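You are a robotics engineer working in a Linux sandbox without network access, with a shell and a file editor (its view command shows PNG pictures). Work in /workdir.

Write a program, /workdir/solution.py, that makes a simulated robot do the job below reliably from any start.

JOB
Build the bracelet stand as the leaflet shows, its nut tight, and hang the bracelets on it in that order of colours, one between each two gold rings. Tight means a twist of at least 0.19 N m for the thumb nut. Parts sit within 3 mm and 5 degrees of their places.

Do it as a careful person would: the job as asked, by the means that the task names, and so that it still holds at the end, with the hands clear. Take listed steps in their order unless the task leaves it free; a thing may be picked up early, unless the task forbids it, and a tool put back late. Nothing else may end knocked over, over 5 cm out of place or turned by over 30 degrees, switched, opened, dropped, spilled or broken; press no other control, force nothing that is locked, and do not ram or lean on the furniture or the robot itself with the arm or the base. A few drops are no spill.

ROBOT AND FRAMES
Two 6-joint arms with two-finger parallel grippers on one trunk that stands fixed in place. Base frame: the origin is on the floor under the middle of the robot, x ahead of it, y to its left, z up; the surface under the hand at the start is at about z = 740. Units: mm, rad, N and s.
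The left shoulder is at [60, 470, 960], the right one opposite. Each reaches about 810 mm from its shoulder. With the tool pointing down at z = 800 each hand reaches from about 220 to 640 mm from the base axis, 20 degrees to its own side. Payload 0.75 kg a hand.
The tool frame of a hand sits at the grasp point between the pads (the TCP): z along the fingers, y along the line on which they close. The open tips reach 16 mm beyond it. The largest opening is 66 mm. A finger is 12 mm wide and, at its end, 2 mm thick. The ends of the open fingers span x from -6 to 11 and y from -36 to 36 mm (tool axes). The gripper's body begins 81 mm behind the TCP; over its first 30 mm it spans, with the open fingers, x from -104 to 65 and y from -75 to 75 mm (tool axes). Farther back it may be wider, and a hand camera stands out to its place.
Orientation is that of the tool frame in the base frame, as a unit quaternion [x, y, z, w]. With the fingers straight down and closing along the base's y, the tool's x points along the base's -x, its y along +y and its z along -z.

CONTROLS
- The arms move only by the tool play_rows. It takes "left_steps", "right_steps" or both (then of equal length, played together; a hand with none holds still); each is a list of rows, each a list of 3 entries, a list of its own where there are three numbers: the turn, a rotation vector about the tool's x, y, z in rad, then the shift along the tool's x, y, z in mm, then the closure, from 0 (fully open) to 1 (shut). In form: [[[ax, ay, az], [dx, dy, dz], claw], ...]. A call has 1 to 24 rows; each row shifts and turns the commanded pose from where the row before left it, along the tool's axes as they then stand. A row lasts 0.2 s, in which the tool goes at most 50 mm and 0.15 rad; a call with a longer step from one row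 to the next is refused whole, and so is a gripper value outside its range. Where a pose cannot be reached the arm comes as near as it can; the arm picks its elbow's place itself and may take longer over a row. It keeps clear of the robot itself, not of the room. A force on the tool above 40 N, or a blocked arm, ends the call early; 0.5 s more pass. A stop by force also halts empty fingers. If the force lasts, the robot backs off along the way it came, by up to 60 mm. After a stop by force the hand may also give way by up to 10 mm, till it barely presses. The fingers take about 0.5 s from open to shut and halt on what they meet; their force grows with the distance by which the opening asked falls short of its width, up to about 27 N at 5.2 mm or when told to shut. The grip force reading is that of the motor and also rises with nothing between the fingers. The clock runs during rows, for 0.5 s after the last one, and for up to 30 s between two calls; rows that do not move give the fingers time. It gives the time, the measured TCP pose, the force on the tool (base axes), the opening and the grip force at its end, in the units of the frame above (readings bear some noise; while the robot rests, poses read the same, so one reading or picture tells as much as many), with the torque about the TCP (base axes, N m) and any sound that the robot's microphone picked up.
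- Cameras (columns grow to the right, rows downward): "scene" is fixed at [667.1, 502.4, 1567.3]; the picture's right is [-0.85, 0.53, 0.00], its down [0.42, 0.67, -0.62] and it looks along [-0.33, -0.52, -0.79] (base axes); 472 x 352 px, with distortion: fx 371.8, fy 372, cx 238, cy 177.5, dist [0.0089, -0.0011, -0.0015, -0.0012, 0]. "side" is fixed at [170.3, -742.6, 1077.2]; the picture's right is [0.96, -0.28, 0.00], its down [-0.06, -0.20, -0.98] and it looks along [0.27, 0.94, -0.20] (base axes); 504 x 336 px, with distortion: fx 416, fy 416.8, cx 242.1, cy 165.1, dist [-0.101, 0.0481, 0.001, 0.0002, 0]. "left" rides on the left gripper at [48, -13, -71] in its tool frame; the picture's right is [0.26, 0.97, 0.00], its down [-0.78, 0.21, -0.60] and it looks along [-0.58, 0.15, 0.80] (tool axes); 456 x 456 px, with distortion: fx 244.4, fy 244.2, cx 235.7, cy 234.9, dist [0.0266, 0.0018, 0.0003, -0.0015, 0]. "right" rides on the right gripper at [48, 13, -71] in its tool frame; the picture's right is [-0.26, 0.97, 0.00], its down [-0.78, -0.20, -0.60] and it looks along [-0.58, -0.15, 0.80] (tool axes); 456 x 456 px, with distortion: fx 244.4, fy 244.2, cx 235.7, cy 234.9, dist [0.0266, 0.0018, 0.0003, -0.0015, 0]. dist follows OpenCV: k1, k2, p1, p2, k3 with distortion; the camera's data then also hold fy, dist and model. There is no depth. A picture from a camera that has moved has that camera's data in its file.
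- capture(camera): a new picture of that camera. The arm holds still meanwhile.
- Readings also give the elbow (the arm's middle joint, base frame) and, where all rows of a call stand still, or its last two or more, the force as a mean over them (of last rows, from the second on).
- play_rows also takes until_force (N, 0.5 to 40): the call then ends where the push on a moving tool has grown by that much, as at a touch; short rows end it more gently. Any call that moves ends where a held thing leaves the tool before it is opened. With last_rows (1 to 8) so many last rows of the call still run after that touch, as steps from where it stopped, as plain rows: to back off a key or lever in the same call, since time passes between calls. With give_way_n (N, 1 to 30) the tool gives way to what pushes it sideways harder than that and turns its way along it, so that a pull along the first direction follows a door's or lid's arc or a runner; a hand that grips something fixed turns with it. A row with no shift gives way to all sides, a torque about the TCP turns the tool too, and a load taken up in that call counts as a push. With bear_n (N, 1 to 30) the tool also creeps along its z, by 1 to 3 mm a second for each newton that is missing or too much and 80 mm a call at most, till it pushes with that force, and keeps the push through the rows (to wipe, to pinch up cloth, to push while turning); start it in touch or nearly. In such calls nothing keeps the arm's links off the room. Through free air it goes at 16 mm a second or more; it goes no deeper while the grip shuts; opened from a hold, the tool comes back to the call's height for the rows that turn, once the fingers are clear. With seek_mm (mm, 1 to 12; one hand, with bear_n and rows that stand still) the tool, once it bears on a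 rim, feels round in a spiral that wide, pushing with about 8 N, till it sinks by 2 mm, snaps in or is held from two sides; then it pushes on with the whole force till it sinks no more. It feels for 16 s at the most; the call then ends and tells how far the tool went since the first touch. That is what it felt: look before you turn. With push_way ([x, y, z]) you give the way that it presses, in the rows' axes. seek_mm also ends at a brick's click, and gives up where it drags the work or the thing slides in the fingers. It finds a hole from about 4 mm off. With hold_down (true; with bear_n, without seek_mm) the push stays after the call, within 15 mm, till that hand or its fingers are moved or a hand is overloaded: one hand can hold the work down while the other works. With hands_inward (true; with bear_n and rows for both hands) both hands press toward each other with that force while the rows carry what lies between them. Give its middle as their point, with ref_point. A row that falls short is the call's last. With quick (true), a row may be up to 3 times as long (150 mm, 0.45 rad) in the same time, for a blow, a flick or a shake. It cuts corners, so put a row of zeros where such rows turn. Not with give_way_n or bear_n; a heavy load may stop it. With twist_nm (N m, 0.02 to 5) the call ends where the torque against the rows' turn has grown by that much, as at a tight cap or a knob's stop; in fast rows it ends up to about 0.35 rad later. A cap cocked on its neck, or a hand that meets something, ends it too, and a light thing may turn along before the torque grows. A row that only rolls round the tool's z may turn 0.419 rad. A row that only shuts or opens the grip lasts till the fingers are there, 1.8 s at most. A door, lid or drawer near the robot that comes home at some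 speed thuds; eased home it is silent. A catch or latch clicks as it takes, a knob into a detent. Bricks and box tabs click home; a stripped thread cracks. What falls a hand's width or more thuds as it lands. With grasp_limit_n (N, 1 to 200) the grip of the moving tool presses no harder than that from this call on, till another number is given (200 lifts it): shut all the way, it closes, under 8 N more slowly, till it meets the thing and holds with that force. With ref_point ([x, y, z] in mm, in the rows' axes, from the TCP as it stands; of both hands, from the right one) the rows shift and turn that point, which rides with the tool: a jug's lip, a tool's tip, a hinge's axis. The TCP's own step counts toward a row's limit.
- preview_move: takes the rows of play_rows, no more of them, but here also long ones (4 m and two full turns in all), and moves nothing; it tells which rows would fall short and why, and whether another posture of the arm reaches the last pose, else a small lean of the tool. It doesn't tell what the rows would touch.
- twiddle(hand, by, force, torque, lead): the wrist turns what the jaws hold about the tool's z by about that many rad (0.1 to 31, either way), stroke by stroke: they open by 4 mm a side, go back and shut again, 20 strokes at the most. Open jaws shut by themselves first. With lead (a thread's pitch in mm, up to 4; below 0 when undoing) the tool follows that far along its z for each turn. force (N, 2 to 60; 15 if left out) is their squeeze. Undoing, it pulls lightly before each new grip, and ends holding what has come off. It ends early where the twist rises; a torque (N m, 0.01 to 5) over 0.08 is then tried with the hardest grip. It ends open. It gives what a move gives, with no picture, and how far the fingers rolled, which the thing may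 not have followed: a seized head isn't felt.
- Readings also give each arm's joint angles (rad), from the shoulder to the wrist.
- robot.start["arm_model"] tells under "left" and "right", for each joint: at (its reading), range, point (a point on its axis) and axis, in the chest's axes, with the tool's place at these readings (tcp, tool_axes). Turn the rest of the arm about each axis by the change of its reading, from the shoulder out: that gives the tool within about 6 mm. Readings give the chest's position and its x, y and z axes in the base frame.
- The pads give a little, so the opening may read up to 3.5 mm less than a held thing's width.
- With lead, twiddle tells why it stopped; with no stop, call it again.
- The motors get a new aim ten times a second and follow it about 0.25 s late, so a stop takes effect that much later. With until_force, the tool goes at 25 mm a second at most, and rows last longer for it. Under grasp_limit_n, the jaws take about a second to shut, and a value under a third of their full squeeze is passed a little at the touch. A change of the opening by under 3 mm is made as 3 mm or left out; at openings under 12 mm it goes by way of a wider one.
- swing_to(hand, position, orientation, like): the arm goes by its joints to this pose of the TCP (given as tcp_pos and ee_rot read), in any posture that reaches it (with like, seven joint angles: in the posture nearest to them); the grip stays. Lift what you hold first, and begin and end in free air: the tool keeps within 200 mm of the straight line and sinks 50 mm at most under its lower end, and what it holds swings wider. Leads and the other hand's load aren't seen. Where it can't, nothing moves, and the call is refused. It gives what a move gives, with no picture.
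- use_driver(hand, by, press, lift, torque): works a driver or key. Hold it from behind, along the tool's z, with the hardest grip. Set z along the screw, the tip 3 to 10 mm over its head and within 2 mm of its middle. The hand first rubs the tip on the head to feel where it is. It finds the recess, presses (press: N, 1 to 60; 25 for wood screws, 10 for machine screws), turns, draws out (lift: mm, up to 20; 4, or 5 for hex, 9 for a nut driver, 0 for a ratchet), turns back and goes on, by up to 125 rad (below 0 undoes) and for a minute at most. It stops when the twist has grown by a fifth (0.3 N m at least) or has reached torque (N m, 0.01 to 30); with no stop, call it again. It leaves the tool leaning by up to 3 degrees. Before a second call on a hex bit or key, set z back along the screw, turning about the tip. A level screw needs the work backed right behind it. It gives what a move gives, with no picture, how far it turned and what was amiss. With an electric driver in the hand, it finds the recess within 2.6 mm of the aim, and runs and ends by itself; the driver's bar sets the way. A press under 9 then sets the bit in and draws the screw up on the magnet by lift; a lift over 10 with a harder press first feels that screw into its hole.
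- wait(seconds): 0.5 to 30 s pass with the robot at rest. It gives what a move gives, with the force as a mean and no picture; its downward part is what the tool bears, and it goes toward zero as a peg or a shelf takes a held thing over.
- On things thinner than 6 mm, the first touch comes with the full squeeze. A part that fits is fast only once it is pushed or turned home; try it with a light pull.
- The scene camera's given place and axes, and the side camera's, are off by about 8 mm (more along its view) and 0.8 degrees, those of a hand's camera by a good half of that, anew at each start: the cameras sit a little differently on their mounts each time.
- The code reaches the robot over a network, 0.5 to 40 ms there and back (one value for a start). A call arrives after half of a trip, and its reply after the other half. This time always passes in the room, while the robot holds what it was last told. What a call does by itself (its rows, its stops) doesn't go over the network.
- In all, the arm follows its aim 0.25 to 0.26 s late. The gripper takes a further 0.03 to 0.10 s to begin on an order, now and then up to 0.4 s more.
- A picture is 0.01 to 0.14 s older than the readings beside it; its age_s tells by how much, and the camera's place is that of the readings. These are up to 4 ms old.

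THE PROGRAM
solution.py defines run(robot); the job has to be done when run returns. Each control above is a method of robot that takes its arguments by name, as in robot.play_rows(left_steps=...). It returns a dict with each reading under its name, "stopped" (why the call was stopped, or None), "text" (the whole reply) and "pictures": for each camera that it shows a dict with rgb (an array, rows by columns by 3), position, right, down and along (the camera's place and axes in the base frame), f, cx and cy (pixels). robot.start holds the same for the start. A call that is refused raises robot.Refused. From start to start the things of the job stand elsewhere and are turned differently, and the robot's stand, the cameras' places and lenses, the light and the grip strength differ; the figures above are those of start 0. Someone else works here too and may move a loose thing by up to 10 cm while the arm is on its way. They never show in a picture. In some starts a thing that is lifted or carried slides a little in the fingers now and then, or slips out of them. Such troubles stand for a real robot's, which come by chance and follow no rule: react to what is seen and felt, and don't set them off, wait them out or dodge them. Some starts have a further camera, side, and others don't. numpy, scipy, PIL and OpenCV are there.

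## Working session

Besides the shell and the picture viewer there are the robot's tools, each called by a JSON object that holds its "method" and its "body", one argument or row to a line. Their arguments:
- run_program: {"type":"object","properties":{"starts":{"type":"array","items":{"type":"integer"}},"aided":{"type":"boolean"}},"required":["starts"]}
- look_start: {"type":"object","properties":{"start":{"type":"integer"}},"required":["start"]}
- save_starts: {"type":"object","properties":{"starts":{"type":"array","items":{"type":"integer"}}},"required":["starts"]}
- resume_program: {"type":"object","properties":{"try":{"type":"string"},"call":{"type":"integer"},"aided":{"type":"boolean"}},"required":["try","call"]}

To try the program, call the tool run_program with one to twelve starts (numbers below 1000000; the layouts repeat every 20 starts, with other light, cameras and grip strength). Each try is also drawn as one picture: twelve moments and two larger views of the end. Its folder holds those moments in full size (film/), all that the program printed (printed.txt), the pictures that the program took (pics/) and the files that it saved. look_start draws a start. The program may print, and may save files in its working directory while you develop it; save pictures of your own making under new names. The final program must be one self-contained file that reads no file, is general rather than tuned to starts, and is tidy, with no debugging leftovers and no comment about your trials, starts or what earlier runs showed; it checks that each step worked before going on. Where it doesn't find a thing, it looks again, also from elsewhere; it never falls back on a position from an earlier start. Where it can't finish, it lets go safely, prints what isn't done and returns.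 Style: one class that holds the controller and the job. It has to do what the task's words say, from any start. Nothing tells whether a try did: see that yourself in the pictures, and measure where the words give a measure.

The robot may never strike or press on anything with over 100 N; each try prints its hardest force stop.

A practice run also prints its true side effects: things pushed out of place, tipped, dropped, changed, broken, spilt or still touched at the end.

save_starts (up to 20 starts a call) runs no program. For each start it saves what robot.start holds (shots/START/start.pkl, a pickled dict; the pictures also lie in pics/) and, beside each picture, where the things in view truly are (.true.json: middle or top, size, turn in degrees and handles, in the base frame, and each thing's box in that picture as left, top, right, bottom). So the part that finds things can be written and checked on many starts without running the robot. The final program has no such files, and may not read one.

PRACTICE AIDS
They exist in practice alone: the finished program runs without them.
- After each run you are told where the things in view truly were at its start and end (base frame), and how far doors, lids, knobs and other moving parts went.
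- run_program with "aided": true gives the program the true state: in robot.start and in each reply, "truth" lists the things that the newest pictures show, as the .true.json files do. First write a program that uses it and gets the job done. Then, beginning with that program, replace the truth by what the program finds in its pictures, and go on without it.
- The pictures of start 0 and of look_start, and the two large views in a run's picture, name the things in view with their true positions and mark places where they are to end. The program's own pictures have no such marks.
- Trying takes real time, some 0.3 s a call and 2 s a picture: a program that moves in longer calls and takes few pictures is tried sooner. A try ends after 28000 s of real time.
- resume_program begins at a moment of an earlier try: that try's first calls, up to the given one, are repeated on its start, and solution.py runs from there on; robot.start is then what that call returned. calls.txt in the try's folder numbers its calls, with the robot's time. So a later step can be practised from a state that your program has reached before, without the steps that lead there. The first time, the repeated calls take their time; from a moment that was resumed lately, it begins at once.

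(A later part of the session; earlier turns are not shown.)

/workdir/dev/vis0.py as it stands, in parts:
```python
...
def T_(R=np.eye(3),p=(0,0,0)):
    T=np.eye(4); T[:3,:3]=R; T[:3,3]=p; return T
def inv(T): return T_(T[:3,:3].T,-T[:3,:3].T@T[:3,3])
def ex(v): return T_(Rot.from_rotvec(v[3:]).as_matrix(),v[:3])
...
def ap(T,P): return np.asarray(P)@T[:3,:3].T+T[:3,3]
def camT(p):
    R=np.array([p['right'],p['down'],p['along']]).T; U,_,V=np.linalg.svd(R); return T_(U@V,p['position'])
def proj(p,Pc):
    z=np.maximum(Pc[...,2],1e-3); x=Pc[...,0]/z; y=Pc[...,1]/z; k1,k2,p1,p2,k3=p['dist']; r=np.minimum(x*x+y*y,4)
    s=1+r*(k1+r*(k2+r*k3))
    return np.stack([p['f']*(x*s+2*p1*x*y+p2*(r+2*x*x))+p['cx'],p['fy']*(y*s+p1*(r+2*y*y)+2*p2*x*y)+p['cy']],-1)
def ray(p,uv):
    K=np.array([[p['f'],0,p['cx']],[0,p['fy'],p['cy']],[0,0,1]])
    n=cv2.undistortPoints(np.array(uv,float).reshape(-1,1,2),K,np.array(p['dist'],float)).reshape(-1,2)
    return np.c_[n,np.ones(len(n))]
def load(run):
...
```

View /workdir/v/a.png

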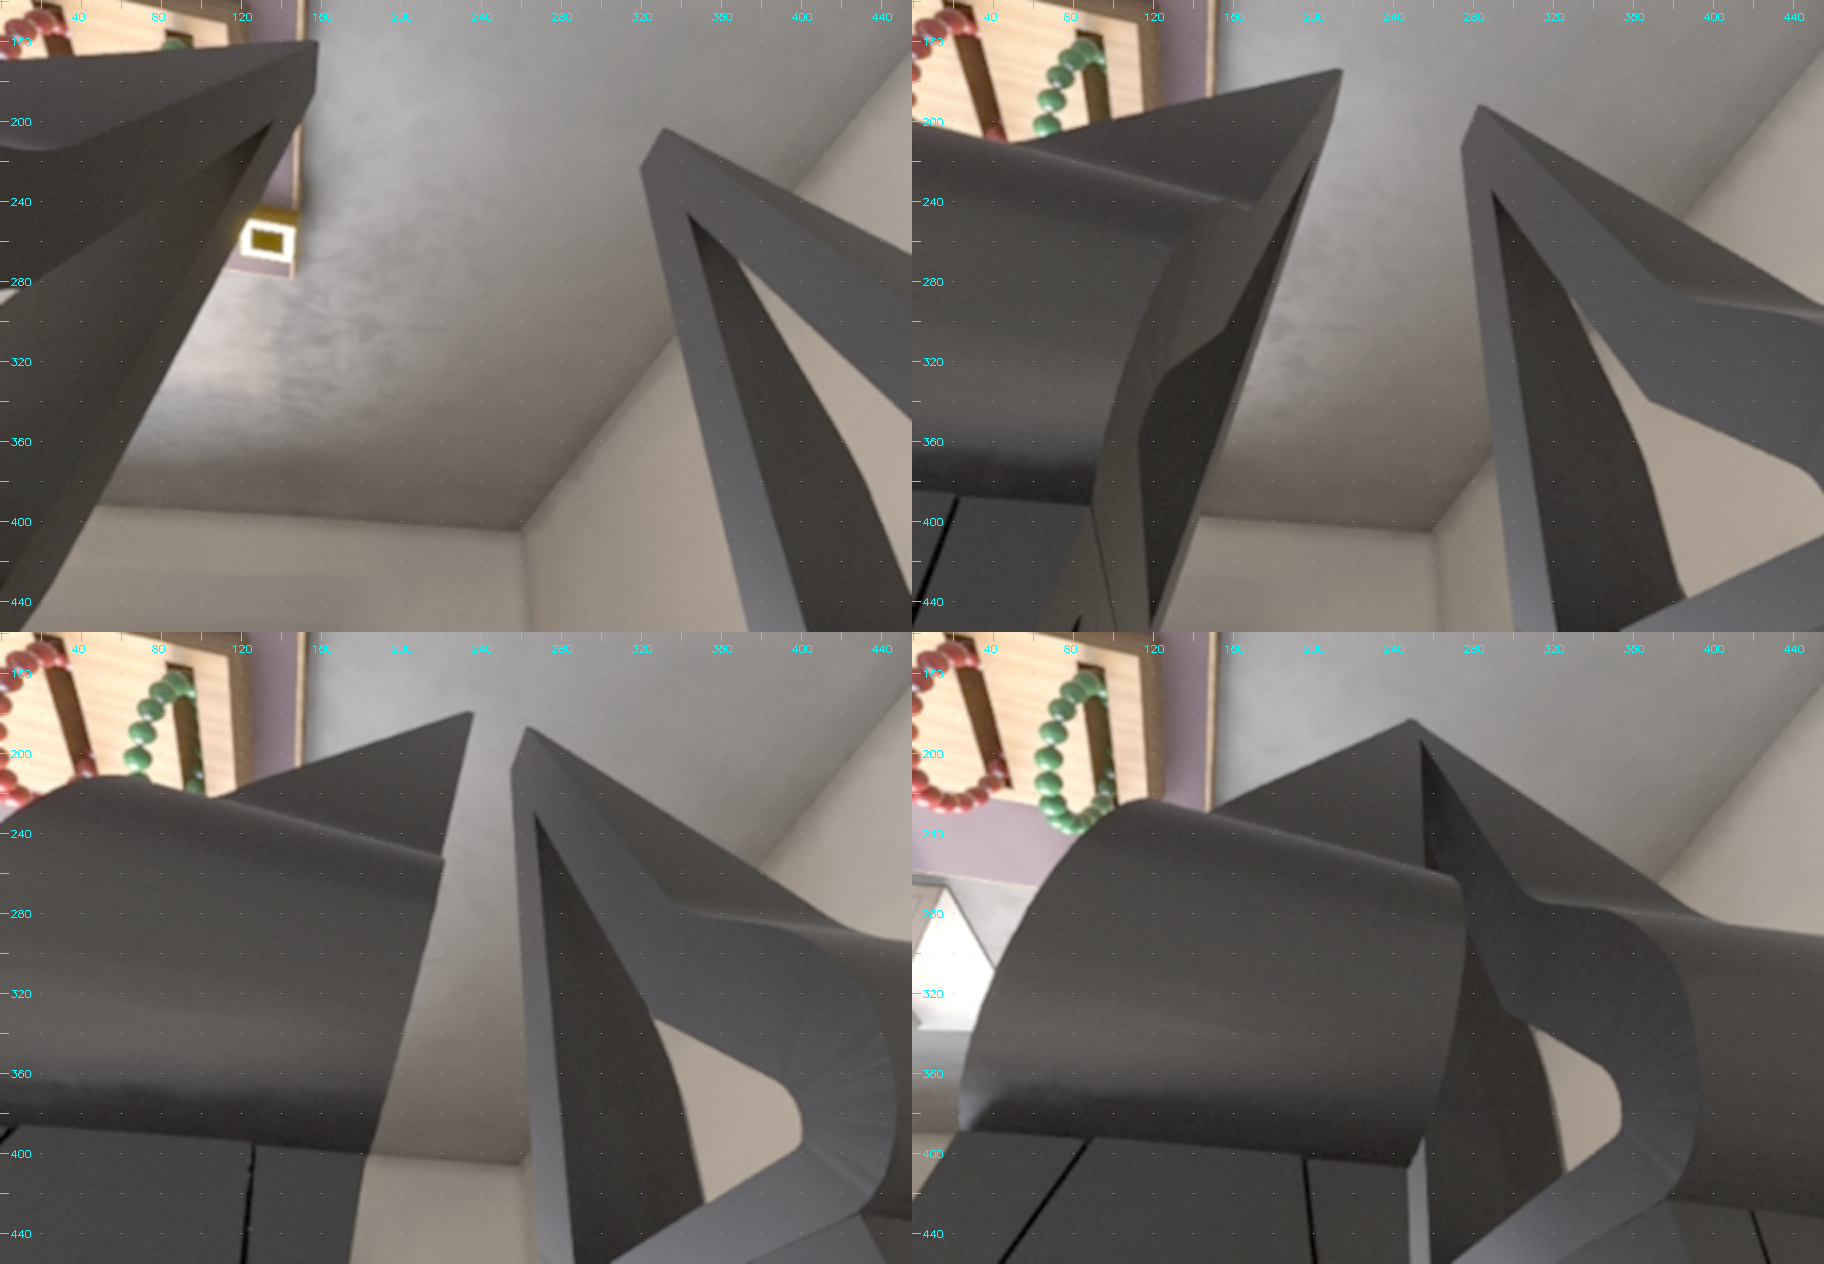

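View /workdir/v/b.png

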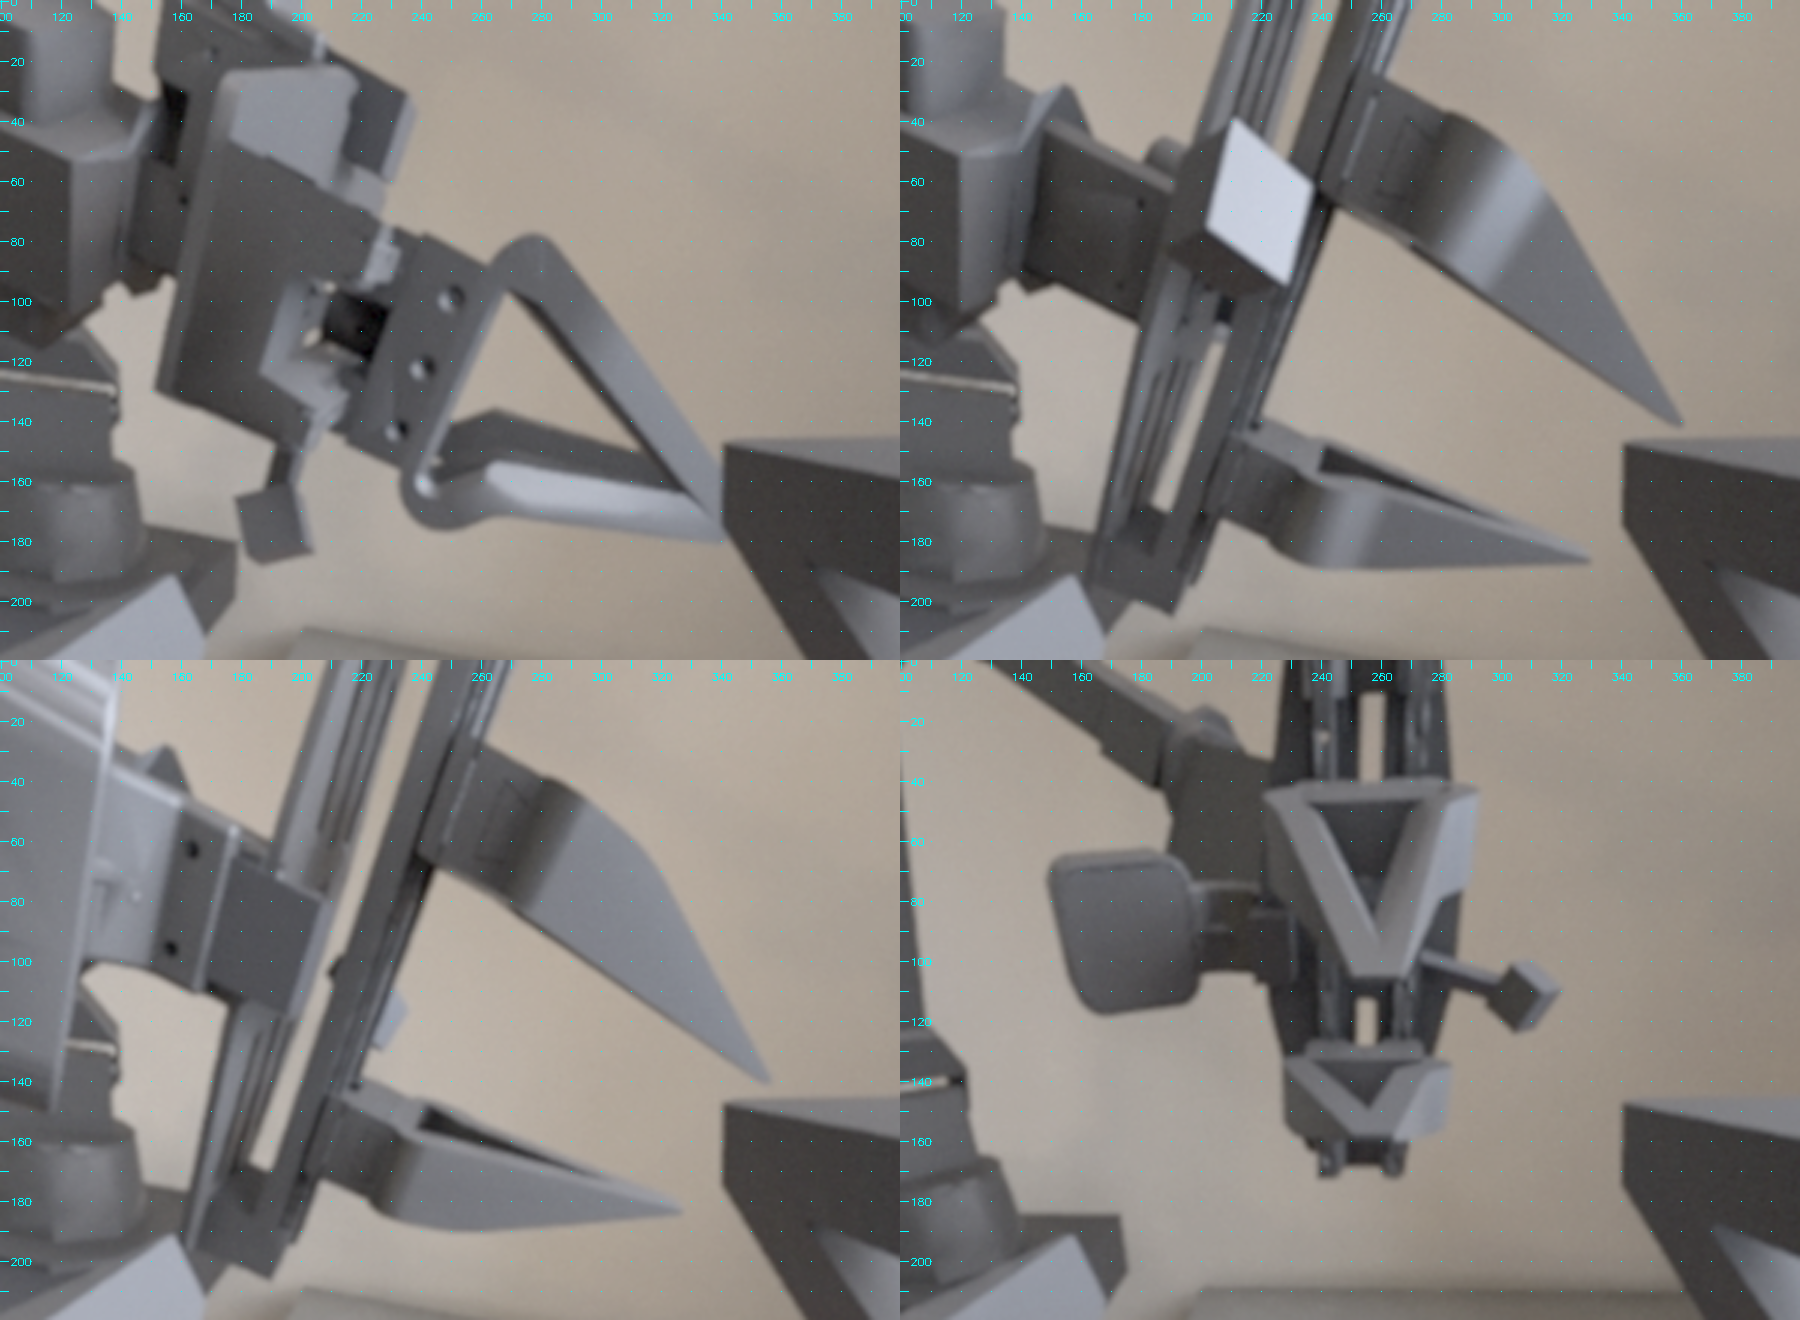

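```bash
cd /workdir/dev; cat > t10.py <<'E'
from fit0 import *
from scipy.optimize import least_squares
np.set_printoptions(linewidth=200,suppress=True,precision=1)
st,Q=load('012_start3')
L=[p for p in Q if p['h']=='left']; R=[p for p in Q if p['h']=='right']
NOM={h:T_(Rot.from_matrix(np.array([[s*.256,-.776,-.576],[.9666,s*.2055,s*.153],[0,-.596,.803]])).as_matrix(),[47.8,-13.2*s,-70.8]) for h,s in(('left',1),('right',-1))}
obs={'A':[(1,66,332,203.5),(1,26,283.5,191.5),(1,9.9,263,186.5),(1,0,251,183),(-1,66,159,160),(-1,26,215,174.5),(-1,9.9,236,180)],
'B':[(1,66,319.5,223.5),(1,26,274,213),(1,9.9,255,208),(-1,66,157.5,186)],
'C':[(1,66,343,246),(1,26,289.5,234),(1,9.9,267,228),(-1,66,136,199)],
'K':[(1,26,378,283),(1,9.9,337,276),(1,0,311,272)],
'K2':[(1,26,368,340),(1,9.9,327,332),(1,0,295,327),(-1,26,156,305)],
'bulgein':[(-1,26,168,243),(-1,9.9,221,252),(-1,0,270,262)],
'bulgeout':[(-1,9.9,45,212),(-1,0,115,223)],
'basein':[(-1,26,90,391),(-1,9.9,184,401),(-1,0,248,406),(1,9.9,428,430),(1,0,376,423)],
'ext':[(1,9.9,447,376),(1,0,393,370)],
'Kout':[(-1,26,50,211),(-1,9.9,105,222),(-1,0,148,229)],
}
K=list(obs); p=L[0]
def f(x):
    T=ex(x[:6])@NOM['left']; r=[]
    for i,k in enumerate(K):
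        P=x[6+3*i:9+3*i]
        for s,w,u,v in obs[k]: r+=list((proj(p,ap(inv(T),[P[0],s*(w/2+P[1]),P[2]]))-[u,v])/(.7 if k in 'ABC' else 3))
    return np.r_[r,x[:3]/4,x[3:6]/.008,(x[8]-16)*3,(x[11]-16)*3,(x[6]+x[9])*.5]
s=least_squares(f,np.r_[np.zeros(6),np.tile([10,0,-20],len(K))]); x=s.x
print(x[:3],x[3:6]*57.3,s.cost)
for i,k in enumerate(K): print(k,x[6+3*i:9+3*i])
# outside views: back-project on planes of the tool frame
def back(p,uv,axis,val):
    r=p['read']; Tl=T_(Rot.from_quat(r['left_ee_rot']).as_matrix(),r['left_tcp_pos']); T=inv(Tl)@camT(p)
    d=ray(p,uv)@T[:3,:3].T; t=(val-T[axis,3])/d[:,axis]; return T[:3,3]+d*t[:,None]
print('side',back(R[8],[(341,176),(341,165),(278,78),(247,176),(262,171),(240,78),(215,146)],1,-22),back(R[8],[(178,165),(198,161),(204,183),(186,187)],1,-13),back(R[8],[(151,130),(190,146),(178,48),(213,62)],1,-75))
print('under',back(R[10],[(360,141),(330,186),(312,63),(292,42),(259,25),(243,63),(215,138),(207,172),(240,189),(275,189)],0,12))
print('front',back(R[14],[(150,68),(190,64),(198,113),(163,117)],2,-95),back(R[14],[(306,100),(319,110),(306,124),(296,113)],2,-68))
E
python3 t10.py
```

```text
[-6.3 -1.7  2.1] [ 0.7 -0.   0.3] 17.30232122828705
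A [ 5.4  0.3 15.9]
B [-4.6  0.1 16. ]
C [-1.3  2.3 -1.7]
K [ 15.2   6.4 -37.8]
K2 [  8.7   5.  -45.1]
bulgein [ 21.2   4.8 -44.9]
bulgeout [ 28.6  20.5 -52.8]
basein [ 17.1   6.8 -60.1]
ext [ 24.7   3.7 -58.8]
Kout [ 17.7  22.  -39.1]
side [[-21.7 -22.   32.9]
 [-28.5 -22.   27.9]
 [-56.5 -22.  -42.4]
 [  9.  -22.  -32.6]
 [  0.7 -22.  -23.8]
 [-46.2 -22.  -64.8]
 [ -0.7 -22.  -63.6]] [[ 26.7 -13.  -85.1]
 [ 16.9 -13.  -71.7]
 [ 31.4 -13.  -61. ]
 [ 41.  -13.  -73.3]] [[ -2.4 -75.  -94.8]
 [ -3.7 -75.  -74. ]
 [-40.4 -75.  -92.7]
 [-42.4 -75.  -76.7]]
under [[ 12.  -47.4  35.3]
 [ 12.   -9.5  35. ]
 [ 12.  -73.1 -23.6]
 [ 12.  -77.1 -41.2]
 [ 12.  -75.8 -64.2]
 [ 12.  -54.3 -65.1]
 [ 12.   -3.8 -64.5]
 [ 12.   22.5 -60.6]
 [ 12.   23.8 -30.6]
 [ 12.   11.5  -4.4]]
front [[-83.5  46.6 -95. ]
 [-43.3  49.6 -95. ]
 [-40.4   5.9 -95. ]
 [-79.8   2.1 -95. ]] [[ 70.2  21.3 -68. ]
 [ 84.6  12.3 -68. ]
 [ 73.9  -0.5 -68. ]
 [ 62.1  10.  -68. ]]
```

```bash
cd /workdir; python3 - <<'E'
import pickle,numpy as np,json,glob
np.set_printoptions(suppress=True,precision=1,linewidth=200)
for n in range(20):
    s=pickle.load(open(f'shots/{n}/start.pkl','rb'))
    t={}
    for f in glob.glob(f'shots/{n}/pics/*.true.json'):
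        d=json.load(open(f))
        for o in (d if isinstance(d,list) else d.get('things',d.get('truth'))): t[o['name']]=o
    B=np.array(t['bracelet board']['centre']); L=t.get('bracelet stand leaflet')
    print(n,s['chest position'],B,list(s['pictures']),L and (np.array(L['centre'])-B*[1,1,0],L['size'],L['yaw']), np.array(t['square sleeve']['centre'])-B*[1,1,0],t['square sleeve'].get('tilt'),np.array(s['left_tcp_pos']),np.array(s['right_tcp_pos']))
print(s.keys()); print(t['bead bracelet'],t['thumb nut'],t['velvet bar'])
E
```

```text
0 [-0.0, 0.1, 960.0] [435.  35. 761.] ['scene', 'right', 'left', 'side'] (array([279., -55., 873.]), [420.0, 193.0, 265.0], -85.0) [ 26. 289. 760.] 0 [ 272.9   94.2 1065.8] [ 326.7 -132.2 1008. ]
1 [-0.1, 0.0, 959.9] [535.  35. 761.] ['scene', 'right', 'left', 'side'] None [-165.    7.  748.] 0 [ 279.2   71.9 1048.6] [ 328.7 -127.1 1047.9]
2 [0.1, 0.0, 959.9] [435.  35. 761.] ['scene', 'right', 'left', 'side'] (array([286., -68., 873.]), [420.0, 193.0, 265.0], -82.0) [-45. 301. 756.] 22 [335.5 107.1 999.2] [ 298.8 -188.2 1101.3]
3 [0.1, 0.1, 959.9] [435.  35. 761.] ['scene', 'right', 'left', 'side'] (array([277., -83., 873.]), [420.0, 193.0, 265.0], -84.0) [ 86. 277. 760.] 0 [ 336.8  105.1 1017.9] [ 309.9 -168.9 1060.1]
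4 [0.2, 0.1, 959.9] [435.  35. 761.] ['scene', 'right', 'left', 'side'] (array([298., -27., 873.]), [420.0, 193.0, 265.0], -101.0) [165. 294. 748.] 0 [340.8  89.4 970.2] [ 421.6 -267.9 1025.2]
5 [0.0, -0.1, 960.0] [535.  35. 761.] ['scene', 'right', 'left', 'side'] None [ 29. 321. 748.] 0 [ 331.8  120.5 1048.8] [ 359.7 -211.  1041. ]
6 [0.1, 0.1, 960.0] [435.  85. 761.] ['scene', 'right', 'left', 'side'] (array([284.,  12., 873.]), [420.0, 193.0, 265.0], -90.0) [ 151. -116.  755.] 31 [ 327.5  132.3 1001.7] [ 317.4 -154.3 1055.8]
7 [-0.0, -0.1, 959.9] [485.  85. 761.] ['scene', 'right', 'left', 'side'] (array([289.,  55., 873.]), [420.0, 193.0, 265.0], -91.0) [149. 226. 756.] 35 [409.6 236.6 991.9] [ 337.8 -100.2 1044.5]
8 [0.2, 0.1, 960.1] [435.  35. 761.] ['scene', 'right', 'left', 'side'] (array([296.,   8., 873.]), [420.0, 193.0, 265.0], -95.0) [141. 308. 754.] 23 [ 334.3  111.5 1034.8] [ 397.2 -202.7  992.4]
9 [0.1, -0.1, 959.9] [485.  35. 761.] ['scene', 'right', 'left', 'side'] (array([286.,  -2., 873.]), [420.0, 193.0, 265.0], -93.0) [-22. 103. 760.] 0 [380.5 169.  970.3] [ 260.9 -123.5 1079.5]
10 [0.0, 0.2, 960.0] [435.  35. 761.] ['scene', 'right', 'left', 'side'] (array([297.,  11., 873.]), [420.0, 193.0, 265.0], -99.0) [  88. -165.  760.] 0 [341.1  86.9 995.4] [ 326.2 -133.9 1030.4]
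11 [-0.1, 0.0, 960.0] [435.  35. 761.] ['scene', 'right', 'left', 'side'] (array([297.,  82., 873.]), [420.0, 193.0, 265.0], -84.0) [ -8. 289. 760.] 0 [ 338.8   95.1 1013. ] [ 377.8 -174.6 1001.8]
12 [-0.1, -0.1, 960.0] [435.  35. 761.] ['scene', 'right', 'left', 'side'] (array([296.,  50., 873.]), [420.0, 193.0, 265.0], -98.0) [-131.  188.  760.] 0 [ 327.6  132.5 1003. ] [ 388.  -220.  1011.5]
13 [0.0, -0.0, 960.3] [435.  35. 761.] ['scene', 'right', 'left', 'side'] None [ 79. 285. 760.] 0 [ 265.8  114.6 1085.3] [ 262.1 -119.8 1065.9]
14 [0.2, 0.1, 960.0] [435.  35. 761.] ['scene', 'right', 'left', 'side'] None [148.  15. 757.] 26 [ 325.5  135.6 1039.2] [ 309.3 -170.6 1052.8]
15 [0.1, 0.1, 959.9] [435.  35. 761.] ['scene', 'right', 'left', 'side'] (array([297.,  65., 873.]), [420.0, 193.0, 265.0], -88.0) [138. 298. 755.] 28 [ 334.8  109.9 1006.7] [ 267.1 -109.9 1082.1]
16 [-0.0, -0.1, 959.9] [535.  35. 761.] ['scene', 'right', 'left', 'side'] None [-164.   -3.  748.] 0 [ 322.1  145.3 1041.5] [ 310.6 -733.6 1077.5]
17 [0.1, 0.1, 960.1] [435.  35. 761.] ['scene', 'right', 'left', 'side'] None [ 42. 310. 748.] 0 [ 325.   138.3 1009.8] [ 302.7 -182.2 1100.4]
18 [0.1, 0.0, 960.0] [435.  85. 761.] ['scene', 'right', 'left', 'side'] (array([288.,  17., 873.]), [420.0, 193.0, 265.0], -98.0) [ 98. 171. 760.] 0 [ 324.3  140.6 1054.5] [ 391.9 -138.   969.9]
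19 [0.1, 0.2, 960.0] [435.  35. 761.] ['scene', 'right', 'left', 'side'] (array([293., -82., 873.]), [420.0, 193.0, 265.0], -84.0) [ 74. 315. 748.] 0 [ 275.1   86.7 1058.5] [ 407.5 -237.7 1003.6]
dict_keys(['stopped', 'text', 'clock', 'left_tcp_pos', 'left_ee_rot', 'left_force', 'left_moment', 'left_gripper_width', 'left_finger_force', 'left_joint angles', 'left_elbow', 'right_tcp_pos', 'right_ee_rot', 'right_force', 'right_moment', 'right_gripper_width', 'right_finger_force', 'right_joint angles', 'right_elbow', 'chest position', 'chest axes', 'pictures', 'arm_model'])
{'name': 'bead bracelet', 'centre': [427.0, -160.0, 792.0], 'size': [75.0, 75.0, 10.0], 'yaw': -177.0, 'tilt': 90, 'foot_top_z': [754.0, 829.0], 'box': [-3, 133, 28, 168]} {'name': 'thumb nut', 'centre': [518.0, 278.0, 760.0], 'size': [27.0, 26.0, 16.0], 'yaw': -109.0, 'tilt': 0, 'foot_top_z': [752.0, 768.0], 'box': [278, 247, 293, 261]} {'name': 'velvet bar', 'centre': [330.0, 35.0, 780.0], 'size': [260.0, 40.0, 40.0], 'yaw': -90.0, 'tilt': 0, 'foot_top_z': [760.0, 800.0], 'box': [65, 82, 269, 167]}
```

```bash
mkdir -p /workdir/src && cd /workdir/src && cat > a_geometry.py <<'E'
"""Builds the bracelet stand and hangs the bracelets on it. Units: mm, rad, N, s."""
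from itertools import product
from types import SimpleNamespace

import cv2
import numpy as np
from numpy.linalg import norm
from scipy.ndimage import gaussian_filter1d
from scipy.spatial import ConvexHull
from scipy.spatial.transform import Rotation

# ---------------------------------------------------------------- poses (4 x 4 matrices)

UP = np.array([0., 0., 1.])
DEG = np.pi / 180


def pose(place=(0, 0, 0), axes=np.eye(3)):
    matrix = np.eye(4)
    matrix[:3, :3], matrix[:3, 3] = axes, place
    return matrix


def cross_matrix(v):
    return np.array([[0, -v[2], v[1]], [v[2], 0, -v[0]], [-v[1], v[0], 0]])


def turn(*vector):
    """The rotation matrix of a rotation vector."""
    angle = norm(vector) + 1e-12
    k = cross_matrix(vector) / angle
    return np.eye(3) + np.sin(angle) * k + (1 - np.cos(angle)) * k @ k


def inverse(a):
    return pose(-a[:3, :3].T @ a[:3, 3], a[:3, :3].T)


def motion(vector):
    """The pose of a six-vector: a shift and a rotation vector."""
    return pose(vector[:3], turn(*vector[3:]))


def between(a, b):
    """The six-vector that leads from pose a to pose b, in the axes of a."""
    step = inverse(a) @ b
    return np.r_[step[:3, 3], Rotation.from_matrix(step[:3, :3]).as_rotvec()]


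def apply(a, points):
    return np.asarray(points, float) @ a[:3, :3].T + a[:3, 3]


def adjoint(a):
    axes = a[:3, :3]
    return np.block([[axes, cross_matrix(a[:3, 3]) @ axes], [np.zeros((3, 3)), axes]])


def raised(a, height):
    return pose(UP * height) @ a


def unit(v):
    return v / (norm(v, axis=-1, keepdims=True) + 1e-12)


def tool_axes(yaw, pitch, roll=0):
    """Fingers leaning from straight down by pitch, toward yaw, then rolled. In degrees."""
    return (turn(0, 0, yaw * DEG) @ turn(0, -pitch * DEG, 0) @ np.diag([-1., 1., -1.])
            @ turn(0, 0, roll * DEG))


def spread(shift, angle):
    """The covariance of a pose, from standard deviations in mm and degrees."""
    return np.diag(np.r_[np.ones(3) * shift, np.ones(3) * angle * DEG] ** 2)


# ---------------------------------------------------------------- the arms

HANDS = ('left', 'right')
SIDE = {'left': 1, 'right': -1}
OTHER = {'left': 'right', 'right': 'left'}
SHOULDER = {hand: np.array([60., 470. * SIDE[hand], 960.]) for hand in HANDS}
JOINT_SIGNS = {'left': np.array([-1, 1, 1, -1, 1, -1]), 'right': np.ones(6)}
JOINT_LOW = np.array([-3.0, -1.75, 0.08, -3.0, -1.78, -3.0])
JOINT_HIGH = np.array([3.0, 1.17, 3.0, 3.0, 2.14, 3.0])
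UPPER_ARM = np.array([60., 0., 300.])
FOREARM = 300.
WRIST_TO_TCP = 199.8
WIDEST = 66.


def chain(hand, q):
    """The tool's pose at the joint angles q, each joint's axis, and a point on each axis."""
    waist = turn(0, 0, q[0])
    upper, lower = waist @ turn(0, q[1], 0), waist @ turn(0, q[1] + q[2], 0)
    rolled = lower @ turn(0, 0, q[3])
    tool = rolled @ turn(0, q[4], 0) @ turn(0, 0, q[5])
    elbow = SHOULDER[hand] + upper @ UPPER_ARM
    wrist = elbow + lower[:, 2] * FOREARM
    axes = np.array([UP, waist[:, 1], waist[:, 1], lower[:, 2], rolled[:, 1], tool[:, 2]])
    points = np.array([SHOULDER[hand], SHOULDER[hand], elbow, wrist, wrist, wrist])
    return pose(wrist + tool[:, 2] * WRIST_TO_TCP, tool), axes, points


def stretch(hand, tool):
    """How far the wrist is from the shoulder."""
    return norm(apply(tool, [0, 0, -WRIST_TO_TCP]) - SHOULDER[hand])


def joint_angles(hand, tool, near):
    """The joint angles for a tool pose that lie nearest to near, or None."""
    wrist = apply(tool, [0, 0, -WRIST_TO_TCP]) - SHOULDER[hand]
    span, upper = norm(wrist), norm(UPPER_ARM)
    if not 150 < span < 603:
        return None
    waist, lean = np.arctan2(wrist[1], wrist[0]), np.arccos(wrist[2] / span)
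    shoulder = (lean - np.arccos((upper ** 2 + span ** 2 - FOREARM ** 2) / (2 * upper * span))
                - np.arctan2(UPPER_ARM[0], UPPER_ARM[2]))
    forearm = lean + np.arccos((FOREARM ** 2 + span ** 2 - upper ** 2) / (2 * FOREARM * span))
    rest = (turn(0, 0, waist) @ turn(0, forearm, 0)).T @ tool[:3, :3]
    bend = np.arccos(np.clip(rest[2, 2], -1, 1))
    both = [np.array([waist, shoulder, forearm - shoulder,
                      np.arctan2(s * rest[1, 2], s * rest[0, 2]), s * bend,
                      np.arctan2(s * rest[2, 1], -s * rest[2, 0])]) for s in (1, -1)]
    q = min(both, key=lambda angles: abs(angles - near).sum())
    return q if np.all((JOINT_LOW < q) & (q < JOINT_HIGH)) else None


def weight_torques(hand, q):
    """About what the arm's own weight asks of each joint (N m)."""
    tool, axes, points = chain(hand, q)
    shoulder, elbow, wrist = points[1:4]
    links = ((0.8, 0.3 * shoulder + 0.7 * elbow, 2), (0.75, 0.45 * elbow + 0.55 * wrist, 3),
             (0.95, apply(tool, [-12, 0, -125]), 6))
    torques = np.zeros(6)
    for mass, centre, joints in links:
        lever = centre - points[:joints]
        torques[:joints] += 9.81e-3 * mass * (lever[:, 0] * axes[:joints, 1]
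                                              - lever[:, 1] * axes[:joints, 0])
    return torques


# ---------------------------------------------------------------- shapes

PLANES = 14
BEAD_RADIUS, RING_RADIUS, BEADS = 5., 32.5, 18


def corners(x, y, z):
    """The corners of a box. Each extent is a pair of limits or a half width."""
    return np.array(list(product(*[e if np.ndim(e) else (-e, e) for e in (x, y, z)])), float)


def box_edges(x, y, z, bottom=True):
    c = corners(x, y, z)
    return [(c[i], c[i | bit]) for i in range(8) for bit in (1, 2, 4)
            if not i & bit and (bottom or (i | bit) & 1)]


def outline(points):
    return list(zip(points, np.roll(points, -1, axis=0)))


def rectangle(x, y, z):
    return outline(corners(x, y, (z, z))[[0, 2, 6, 4]])


def circle(radius, axis, at, count=24):
    """Points round the y (1) or z (2) axis, at a place along it."""
    angles = np.arange(count) * 2 * np.pi / count
    return np.insert(radius * np.c_[np.cos(angles), np.sin(angles)], axis, at, axis=1)


def drum(radius, axis, start, end):
    return np.vstack([circle(radius, axis, start, 12), circle(radius, axis, end, 12)])


def around(centre, half):
    return centre - half, centre + half


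def skin(points, spacing):
    """Points on the surface of the convex hull of points."""
    found = [points]
    for triangle in points[ConvexHull(points).simplices]:
        n = int(norm(triangle - np.roll(triangle, 1, axis=0), axis=1).max() / spacing) + 1
        found.append(np.array([(i, j, n - i - j) for i in range(n + 1)
                               for j in range(n + 1 - i)]) @ triangle / n)
    found = np.vstack(found)
    return found[np.unique(np.round(found / spacing), axis=0, return_index=True)[1].tolist()
                 + list(range(len(points)))]


def shape(solids=(), edges=(), rods=(), beads=(), spacing=6):
    """A rigid thing: convex solids and beads that hide and collide, and what a camera sees of it.

    Edges are pairs of points; rods (two points and a radius) and beads show their outlines."""
    beads = np.reshape(beads, (-1, 3))
    planes = np.tile([0, 0, 0, -1e6], (len(solids) + len(beads), PLANES, 1))
    centres = [(points.min(0) + points.max(0)) / 2 for points in solids]
    for k, points in enumerate(solids):
        faces = np.unique(ConvexHull(points).equations.round(4), axis=0)
        planes[k, :len(faces)] = faces
    radii = [norm(points - centre, axis=1).max() for points, centre in zip(solids, centres)]
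    points = [skin(points, spacing) for points in solids]
    points += [beads + BEAD_RADIUS * way for way in np.r_[np.eye(3), -np.eye(3)]]
    return SimpleNamespace(planes=planes, centres=np.array(centres + list(beads)),
                           radii=np.array(radii + [BEAD_RADIUS] * len(beads)),
                           points=np.vstack(points), edges=np.reshape(edges, (-1, 2, 3)),
                           rods=[(np.array(a), np.array(b), r) for a, b, r in rods], beads=beads)


# The kit. The board's origin is on its mat, the foot's at the mouth of its hole, the post's at its
# lower end, and that of every other part in its middle.
TABLE = -12.
FOOT_HEIGHT = 26.
SHAFT_TOP, TENON_TOP, STUD_TOP = 134., 172., 185.
GOLD_RINGS = (23., 55., 87., 119.)
RACK_X, RACK_TOP = -8., 28.
SLOTS = (145., 195., 245., -145., -195., -245.)
ON_BOARD = {'foot': (60, 0, FOOT_HEIGHT), 'post': (103, -210, 2), 'bar': (-105, 0, 28)}


def board_shape():
    blocks = [(around(RACK_X, 47), around(195 * s, 70), (0, RACK_TOP)) for s in (1, -1)]
    blocks += [(around(103, 25), around(-210, 25), (0, 22))]
    blocks += [(around(-105 + 24.5 * a, 3.5), around(71 * b, 6), (0, 30))
               for a, b in product((1, -1), repeat=2)]
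    edges = rectangle(138, 287.5, 0)
    edges += [edge for block in blocks for edge in box_edges(*block, bottom=False)]
    edges += [edge for y in SLOTS
              for edge in rectangle(around(RACK_X, 39.3), around(y, 5.9), RACK_TOP)]
    return shape([corners(*block) for block in blocks + [(140, 290, (TABLE, 0))]], edges,
                 spacing=40)


def bar_shape():
    bands = [s * y + side for s, y, side in product((1, -1), GOLD_RINGS[1:], (1.4, -1.4))]
    edges = box_edges(20, 17, 20) + rectangle(6.65, 6.65, 20) + rectangle(6.65, 6.65, -20)
    edges += [edge for y in bands for edge in outline(circle(20.4, 1, y, 20))]
    return shape([corners(20, 17, 20), drum(20, 1, 17, 128), drum(20, 1, -128, -17)], edges,
                 [((0, 26 * s, 0), (0, 116 * s, 0), 20) for s in (1, -1)], spacing=8)


def sleeve_shape():
    walls = [(16, (9.6, 16), 8), (16, (-16, -9.6), 8), ((9.6, 16), 16, 8), ((-16, -9.6), 16, 8)]
    return shape([corners(*wall) for wall in walls],
                 box_edges(16, 16, 8) + rectangle(9.6, 9.6, 8) + rectangle(9.6, 9.6, -8))


def post_shape():
    shaft, tenon = (9, 9, (0, SHAFT_TOP)), (6, 6, (SHAFT_TOP, TENON_TOP))
    return shape([corners(*shaft), corners(*tenon), drum(3, 2, TENON_TOP, STUD_TOP)],
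                 box_edges(*shaft) + box_edges(*tenon, bottom=False),
                 [((0, 0, TENON_TOP), (0, 0, STUD_TOP), 3)])


SHAPES = {
    'board': board_shape(),
    'foot': shape([corners(50, 80, (-FOOT_HEIGHT, 0))],
                  box_edges(50, 80, (-FOOT_HEIGHT, -0.3), bottom=False) + rectangle(9.65, 9.65, 0),
                  spacing=40),
    'post': post_shape(),
    'sleeve': sleeve_shape(),
    'bar': bar_shape(),
    'nut': shape([drum(13, 2, -8, 8)],
                 outline(circle(13, 2, 8, 16)) + outline(circle(13, 2, -8, 16))
                 + outline(circle(3.2, 2, 8, 8)), [((0, 0, -8), (0, 0, 8), 13)]),
}
BRACELET = shape(beads=circle(RING_RADIUS, 1, 0, BEADS))

# The gripper. A finger's shape has its pad at y = 0; it lies on the side of y that its sign tells.
TIP = 16.
FINGER = np.array([(10.4, 0.2, TIP), (10.4, 1.4, TIP), (0.4, 0.2, TIP), (0.4, 1.4, TIP),
                   (21, 5, -39), (22, 23, -39), (-28, 6, -52), (-28, 30, -52), (22, 7, -62),
                   (-22, 7, -62), (22, 30, -62), (-22, 30, -62)])


def finger_shape(sign):
    points = FINGER * (1, sign, 1)
    knuckle = drum(9, 1, 4.5 * sign, 28 * sign) + (21.5, 0, -52)
    carriage = corners(21, sorted((6 * sign, 29 * sign)), (-81, -60))
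    return shape([points[:8], points[4:], knuckle, carriage],
                 [points[[0, 2]], points[[1, 5]], (points[2], 0.3 * points[2] + 0.7 * points[6])],
                 spacing=4)


def palm_shape(side):
    blocks = [(22, 75, (-111, -81)), ((-66, -20), 18, (-130, -81)), ((-112, -62), 23, (-135, -95)),
              (32, 32, (-225, -111)), ((20, 66), sorted((-2 * side, -27 * side)), (-92, -66))]
    return shape([corners(*block) for block in blocks], spacing=10)


FINGERS = {sign: finger_shape(sign) for sign in (1, -1)}
PALMS = {hand: palm_shape(SIDE[hand]) for hand in HANDS}
LINK = shape([drum(30, 2, 0, FOREARM)], spacing=25)


def gather(placed):
    """Joins the solids of several (shape, pose, margin) in the base frame."""
    planes = np.concatenate([thing.planes @ inverse(at) - (0, 0, 0, margin)
                             for thing, at, margin in placed])
    centres = np.concatenate([apply(at, thing.centres) for thing, at, _ in placed])
    radii = np.concatenate([thing.radii + margin for thing, _, margin in placed])
    return planes, centres, radii


def hidden(eye, points, solids):
    """Which points cannot be seen from the eye."""
    planes, centres, radii = solids
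    rays, to_centres = points - eye, centres - eye
    lengths = norm(rays, axis=1)
    along = np.clip(unit(rays) @ to_centres.T, 0, lengths[:, None] - 0.3)
    miss = (to_centres ** 2).sum(1) - 2 * along * (unit(rays) @ to_centres.T) + along ** 2
    ray, solid = np.nonzero(miss < radii ** 2)
    rate = np.einsum('nkc,nc->nk', planes[solid, :, :3], rays[ray]) + 1e-12
    crossing = -(planes[solid] @ np.r_[eye, 1]) / rate
    enters = np.where(rate < 0, crossing, 0).max(1, initial=0)
    leaves = np.where(rate > 0, crossing, 1).min(1, initial=1)
    return np.isin(np.arange(len(points)), ray[enters < leaves])


def gap(points, solids, limit=40.):
    """The least distance from the points to the solids, up to the limit."""
    planes, centres, radii = solids
    near = norm(np.clip(centres, points.min(0), points.max(0)) - centres, axis=1) < radii + limit
    planes, centres, radii = planes[near], centres[near], radii[near]
    squares = (points ** 2).sum(1)[:, None] - 2 * points @ centres.T + (centres ** 2).sum(1)
    point, solid = np.nonzero(squares < (radii + limit) ** 2)
    flat = np.einsum('nkc,nc->nk', planes[solid, :, :3], points[point]) + planes[solid, :, 3]
    ball = np.sqrt(abs(squares[point, solid])) - radii[solid]
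    return np.maximum(flat.max(1), ball).min(initial=limit)


E
cat > b_pictures.py <<'E'
# ---------------------------------------------------------------- pictures

def camera_pose(picture):
    axes = np.array([picture['right'], picture['down'], picture['along']]).T
    return pose(picture['position'], Rotation.from_matrix(axes).as_matrix())


def project(picture, points):
    """The pixels of points given in the camera's axes."""
    x, y = np.moveaxis(points[..., :2] / np.maximum(points[..., 2:], 1e-3), -1, 0)
    k1, k2, p1, p2, k3 = picture['dist']
    r2 = np.minimum(x * x + y * y, 2.5)
    scale = 1 + r2 * (k1 + r2 * (k2 + r2 * k3))
    u = x * scale + 2 * p1 * x * y + p2 * (r2 + 2 * x * x)
    v = y * scale + 2 * p2 * x * y + p1 * (r2 + 2 * y * y)
    return np.stack([picture['f'] * u + picture['cx'], picture['fy'] * v + picture['cy']], -1)


def in_view(picture, points, border=4):
    size = np.array(picture['rgb'].shape[1::-1])
    pixels = project(picture, points)
    return (points[..., 2] > 15) & np.all((pixels > border) & (pixels < size - 1 - border), -1)


def pick(image, pixels):
    pixels = pixels.astype(np.float32)
    return cv2.remap(image, pixels[..., 0], pixels[..., 1], cv2.INTER_LINEAR,
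                     borderMode=cv2.BORDER_REPLICATE)


def contour(picture, thing, eye, spacing):
    """Points along a shape's edges and outlines as seen from the eye, about spacing pixels apart.

    Also gives their tangents and the number of the line that each lies on."""
    lines = [thing.edges]
    for a, b, radius in thing.rods:
        axis = unit(b - a)
        out = eye - a - axis * ((eye - a) @ axis)
        ratio = min(radius / norm(out), 1)
        for side in (1, -1):
            way = ratio * unit(out) + side * np.sqrt(1 - ratio ** 2) * np.cross(axis, unit(out))
            lines.append([(a + radius * way, b + radius * way)])
    lines = np.concatenate(lines)
    rays = unit(lines - eye)
    counts = (norm(rays[:, 0] - rays[:, 1], axis=1) * picture['f'] / spacing + 0.5).astype(int)
    line = np.repeat(np.arange(len(lines)), counts)
    share = (np.arange(len(line)) - np.repeat(np.cumsum(counts) - counts, counts) + 1)
    along = (lines[:, 1] - lines[:, 0])[line]
    points, tangents = lines[line, 0] + along * (share / (counts[line] + 1))[:, None], unit(along)
    if len(thing.beads):
        sight = unit(eye - thing.beads)[:, None]
        across = unit(np.cross(sight, (0.3, 0.1, 0.9)))
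        ring = circle(1, 2, 0, 10)
        out = ring[:, :1] * across + ring[:, 1:2] * np.cross(sight, across)
        points = (thing.beads[:, None] + BEAD_RADIUS * out).reshape(-1, 3)
        tangents = np.cross(sight, out).reshape(-1, 3)
        line = np.repeat(np.arange(len(thing.beads)), len(ring))
    return points, tangents, line


def image_motion(picture, at, points, tangents):
    """Pixels and normals of contour points of a thing whose pose in the camera is at, and how
    the pixels move with that pose."""
    seen = apply(at, points)
    pixels = project(picture, seen)
    along = unit(project(picture, apply(at, points + 0.1 * tangents)) - pixels)
    slopes = np.concatenate([np.broadcast_to(np.eye(2), (len(seen), 2, 2)),
                             -seen[:, :2, None] / seen[:, 2:, None]], axis=2)
    slopes = slopes * picture['f'] / seen[:, 2:, None] @ at[:3, :3]
    jacobian = np.concatenate([slopes, np.cross(points[:, None], slopes)], axis=2)
    return pixels, along @ [[0, 1], [-1, 0]], jacobian


def edge_strength(picture, level):
    """Edge strength above its surroundings, for eight normals, at 1 / 2 ** level of full size."""
    if 'strength' not in picture:
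        image = cv2.GaussianBlur(np.log(picture['rgb'].astype(np.float32) + 15), (0, 0), 0.7)
        dx, dy = (cv2.Sobel(image, -1, *order, scale=1 / 8) for order in ((1, 0), (0, 1)))
        xx, xy, yy = (cv2.transform(a, np.ones((1, 3))) for a in (dx * dx, dx * dy, dy * dy))
        size = np.sqrt(xx + yy) + 1e-6
        size = size / (size + 0.03 + cv2.GaussianBlur(size, (0, 0), 4)) / size ** 2
        maps = [np.maximum((xx - yy) * np.cos(a) + 2 * xy * np.sin(a), 0) * size
                for a in np.arange(8, dtype=np.float32) * np.float32(np.pi / 4)]
        pyramid = [cv2.GaussianBlur(np.dstack(maps), (0, 0), 0.7)]
        for _ in range(3):
            pyramid.append(cv2.pyrDown(pyramid[-1]))
        picture['strength'] = [(a - cv2.blur(a, (11, 11))) * 1.6 ** k for k, a in enumerate(pyramid)]
    return picture['strength'][level]


def rough_fits(picture, at, covariance, points, tangents, random):
    """Searches the poses that the covariance allows for those whose contour lies on edges."""
    pixels, normals, jacobian = image_motion(picture, at, points, tangents)
    bins = np.rint(np.arctan2(normals[:, 1], normals[:, 0]) * 8 / np.pi).astype(int) % 8
    moves = (jacobian @ np.linalg.cholesky(covariance)).reshape(-1, 6)
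    _, sizes, modes = np.linalg.svd(moves / np.sqrt(len(points)), full_matrices=False)
    blur, tried = max(norm(sizes), 1.), random.normal(size=(2000, 6)) * 1.3 * (sizes > 0.4)
    while True:
        blur *= 0.6
        level = int(np.clip(np.log2(blur / 1.2), 0, 3))
        strength = edge_strength(picture, level)
        shifted = (pixels + (tried @ modes @ moves.T).reshape(len(tried), -1, 2)) / 2 ** level
        u, v = (np.clip(shifted[..., k] + 0.5, 0, strength.shape[1 - k] - 1).astype(int)
                for k in (0, 1))
        score = strength[v, u, bins].mean(1) - 0.001 * (tried ** 2).sum(1)
        best = tried[np.argsort(-score)[:40]]
        if blur < 0.5:
            return at @ motion(np.linalg.cholesky(covariance) @ (best[:5].mean(0) @ modes))
        jitter = np.minimum(0.45 * blur / (sizes + 1e-9), 0.7) * (sizes > 0.4)
        tried = np.vstack([best, np.repeat(best, 20, axis=0) + random.normal(size=(800, 6)) * jitter])


def find_edges(picture, pixels, normals, reach):
    """Looks along each normal for the likeliest edge within reach: its pixel and its weight."""
    if 'linear' not in picture:
        picture['linear'] = (picture['rgb'].astype(np.float32) / 255) ** 2.2
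    steps = np.arange(-reach - 2, reach + 2.1, 0.25)
    line = pixels[:, None] + normals[:, None] * steps[:, None]
    along = (normals @ [[0, 1], [-1, 0]])[:, None]
    profile = sum(pick(picture['linear'], line + k * along) for k in (-1, 0, 1)) / 3
    slope = 4 * norm(gaussian_filter1d(profile, 2, axis=1, order=1), axis=2)
    before, here, after = slope[:, :-2], slope[:, 1:-1], slope[:, 2:]
    steps = steps[1:-1]
    score = ((here >= before) & (here > after) & (abs(steps) <= reach)) * np.sqrt(here) \
        * np.exp(-0.5 * (steps / (0.6 * reach)) ** 2)
    index = np.arange(len(pixels)), score.argmax(1)
    a, b, c = before[index], here[index], after[index]
    found = steps[index[1]] + 0.125 * np.clip((a - c) / (a - 2 * b + c - 1e-12), -1, 1)
    contrast = b / (norm(profile.mean(1), axis=1) + 0.02) * (score[index] > 0)
    return pixels + normals * found[:, None], np.clip((contrast - 0.05) / 0.15, 0, 1)


def fine_fit(picture, at, prior, covariance, points, tangents, line):
    """Fits a pose to the edges near its contour.

    Gives the pose, the information and the gradient about the prior, and the share that fitted."""
    stiffness = np.linalg.inv(covariance)
    crowd = np.bincount(line)[line]
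    for reach, tolerance in ((3, 1.5), (2.5, 0.9), (2, 0.6), (2, 0.6)):
        pixels, normals, jacobian = image_motion(picture, at, points, tangents)
        found, weights = find_edges(picture, pixels, normals, reach)
        for _ in range(3):
            pixels, normals, jacobian = image_motion(picture, at, points, tangents)
            rows = np.einsum('nc,nck->nk', normals, jacobian)
            bias = 0.2 ** 2 + (0.12 * norm(rows[:, :3], axis=1)) ** 2
            errors = ((found - pixels) * normals).sum(1)
            agrees = weights / (1 + errors ** 2 / (tolerance ** 2 + bias)) ** 1.5
            weighted = rows.T * agrees / (0.3 ** 2 + bias * (1 + crowd / 2))
            information, offset = weighted @ rows, between(prior, at)
            gradient = weighted @ errors + information @ offset
            at = at @ motion(np.linalg.solve(information + stiffness,
                                             weighted @ errors - stiffness @ offset))
    return SimpleNamespace(pose=at, information=information, gradient=gradient,
                           share=agrees.mean(), count=agrees.sum())


E
```

```text
(no output)
```

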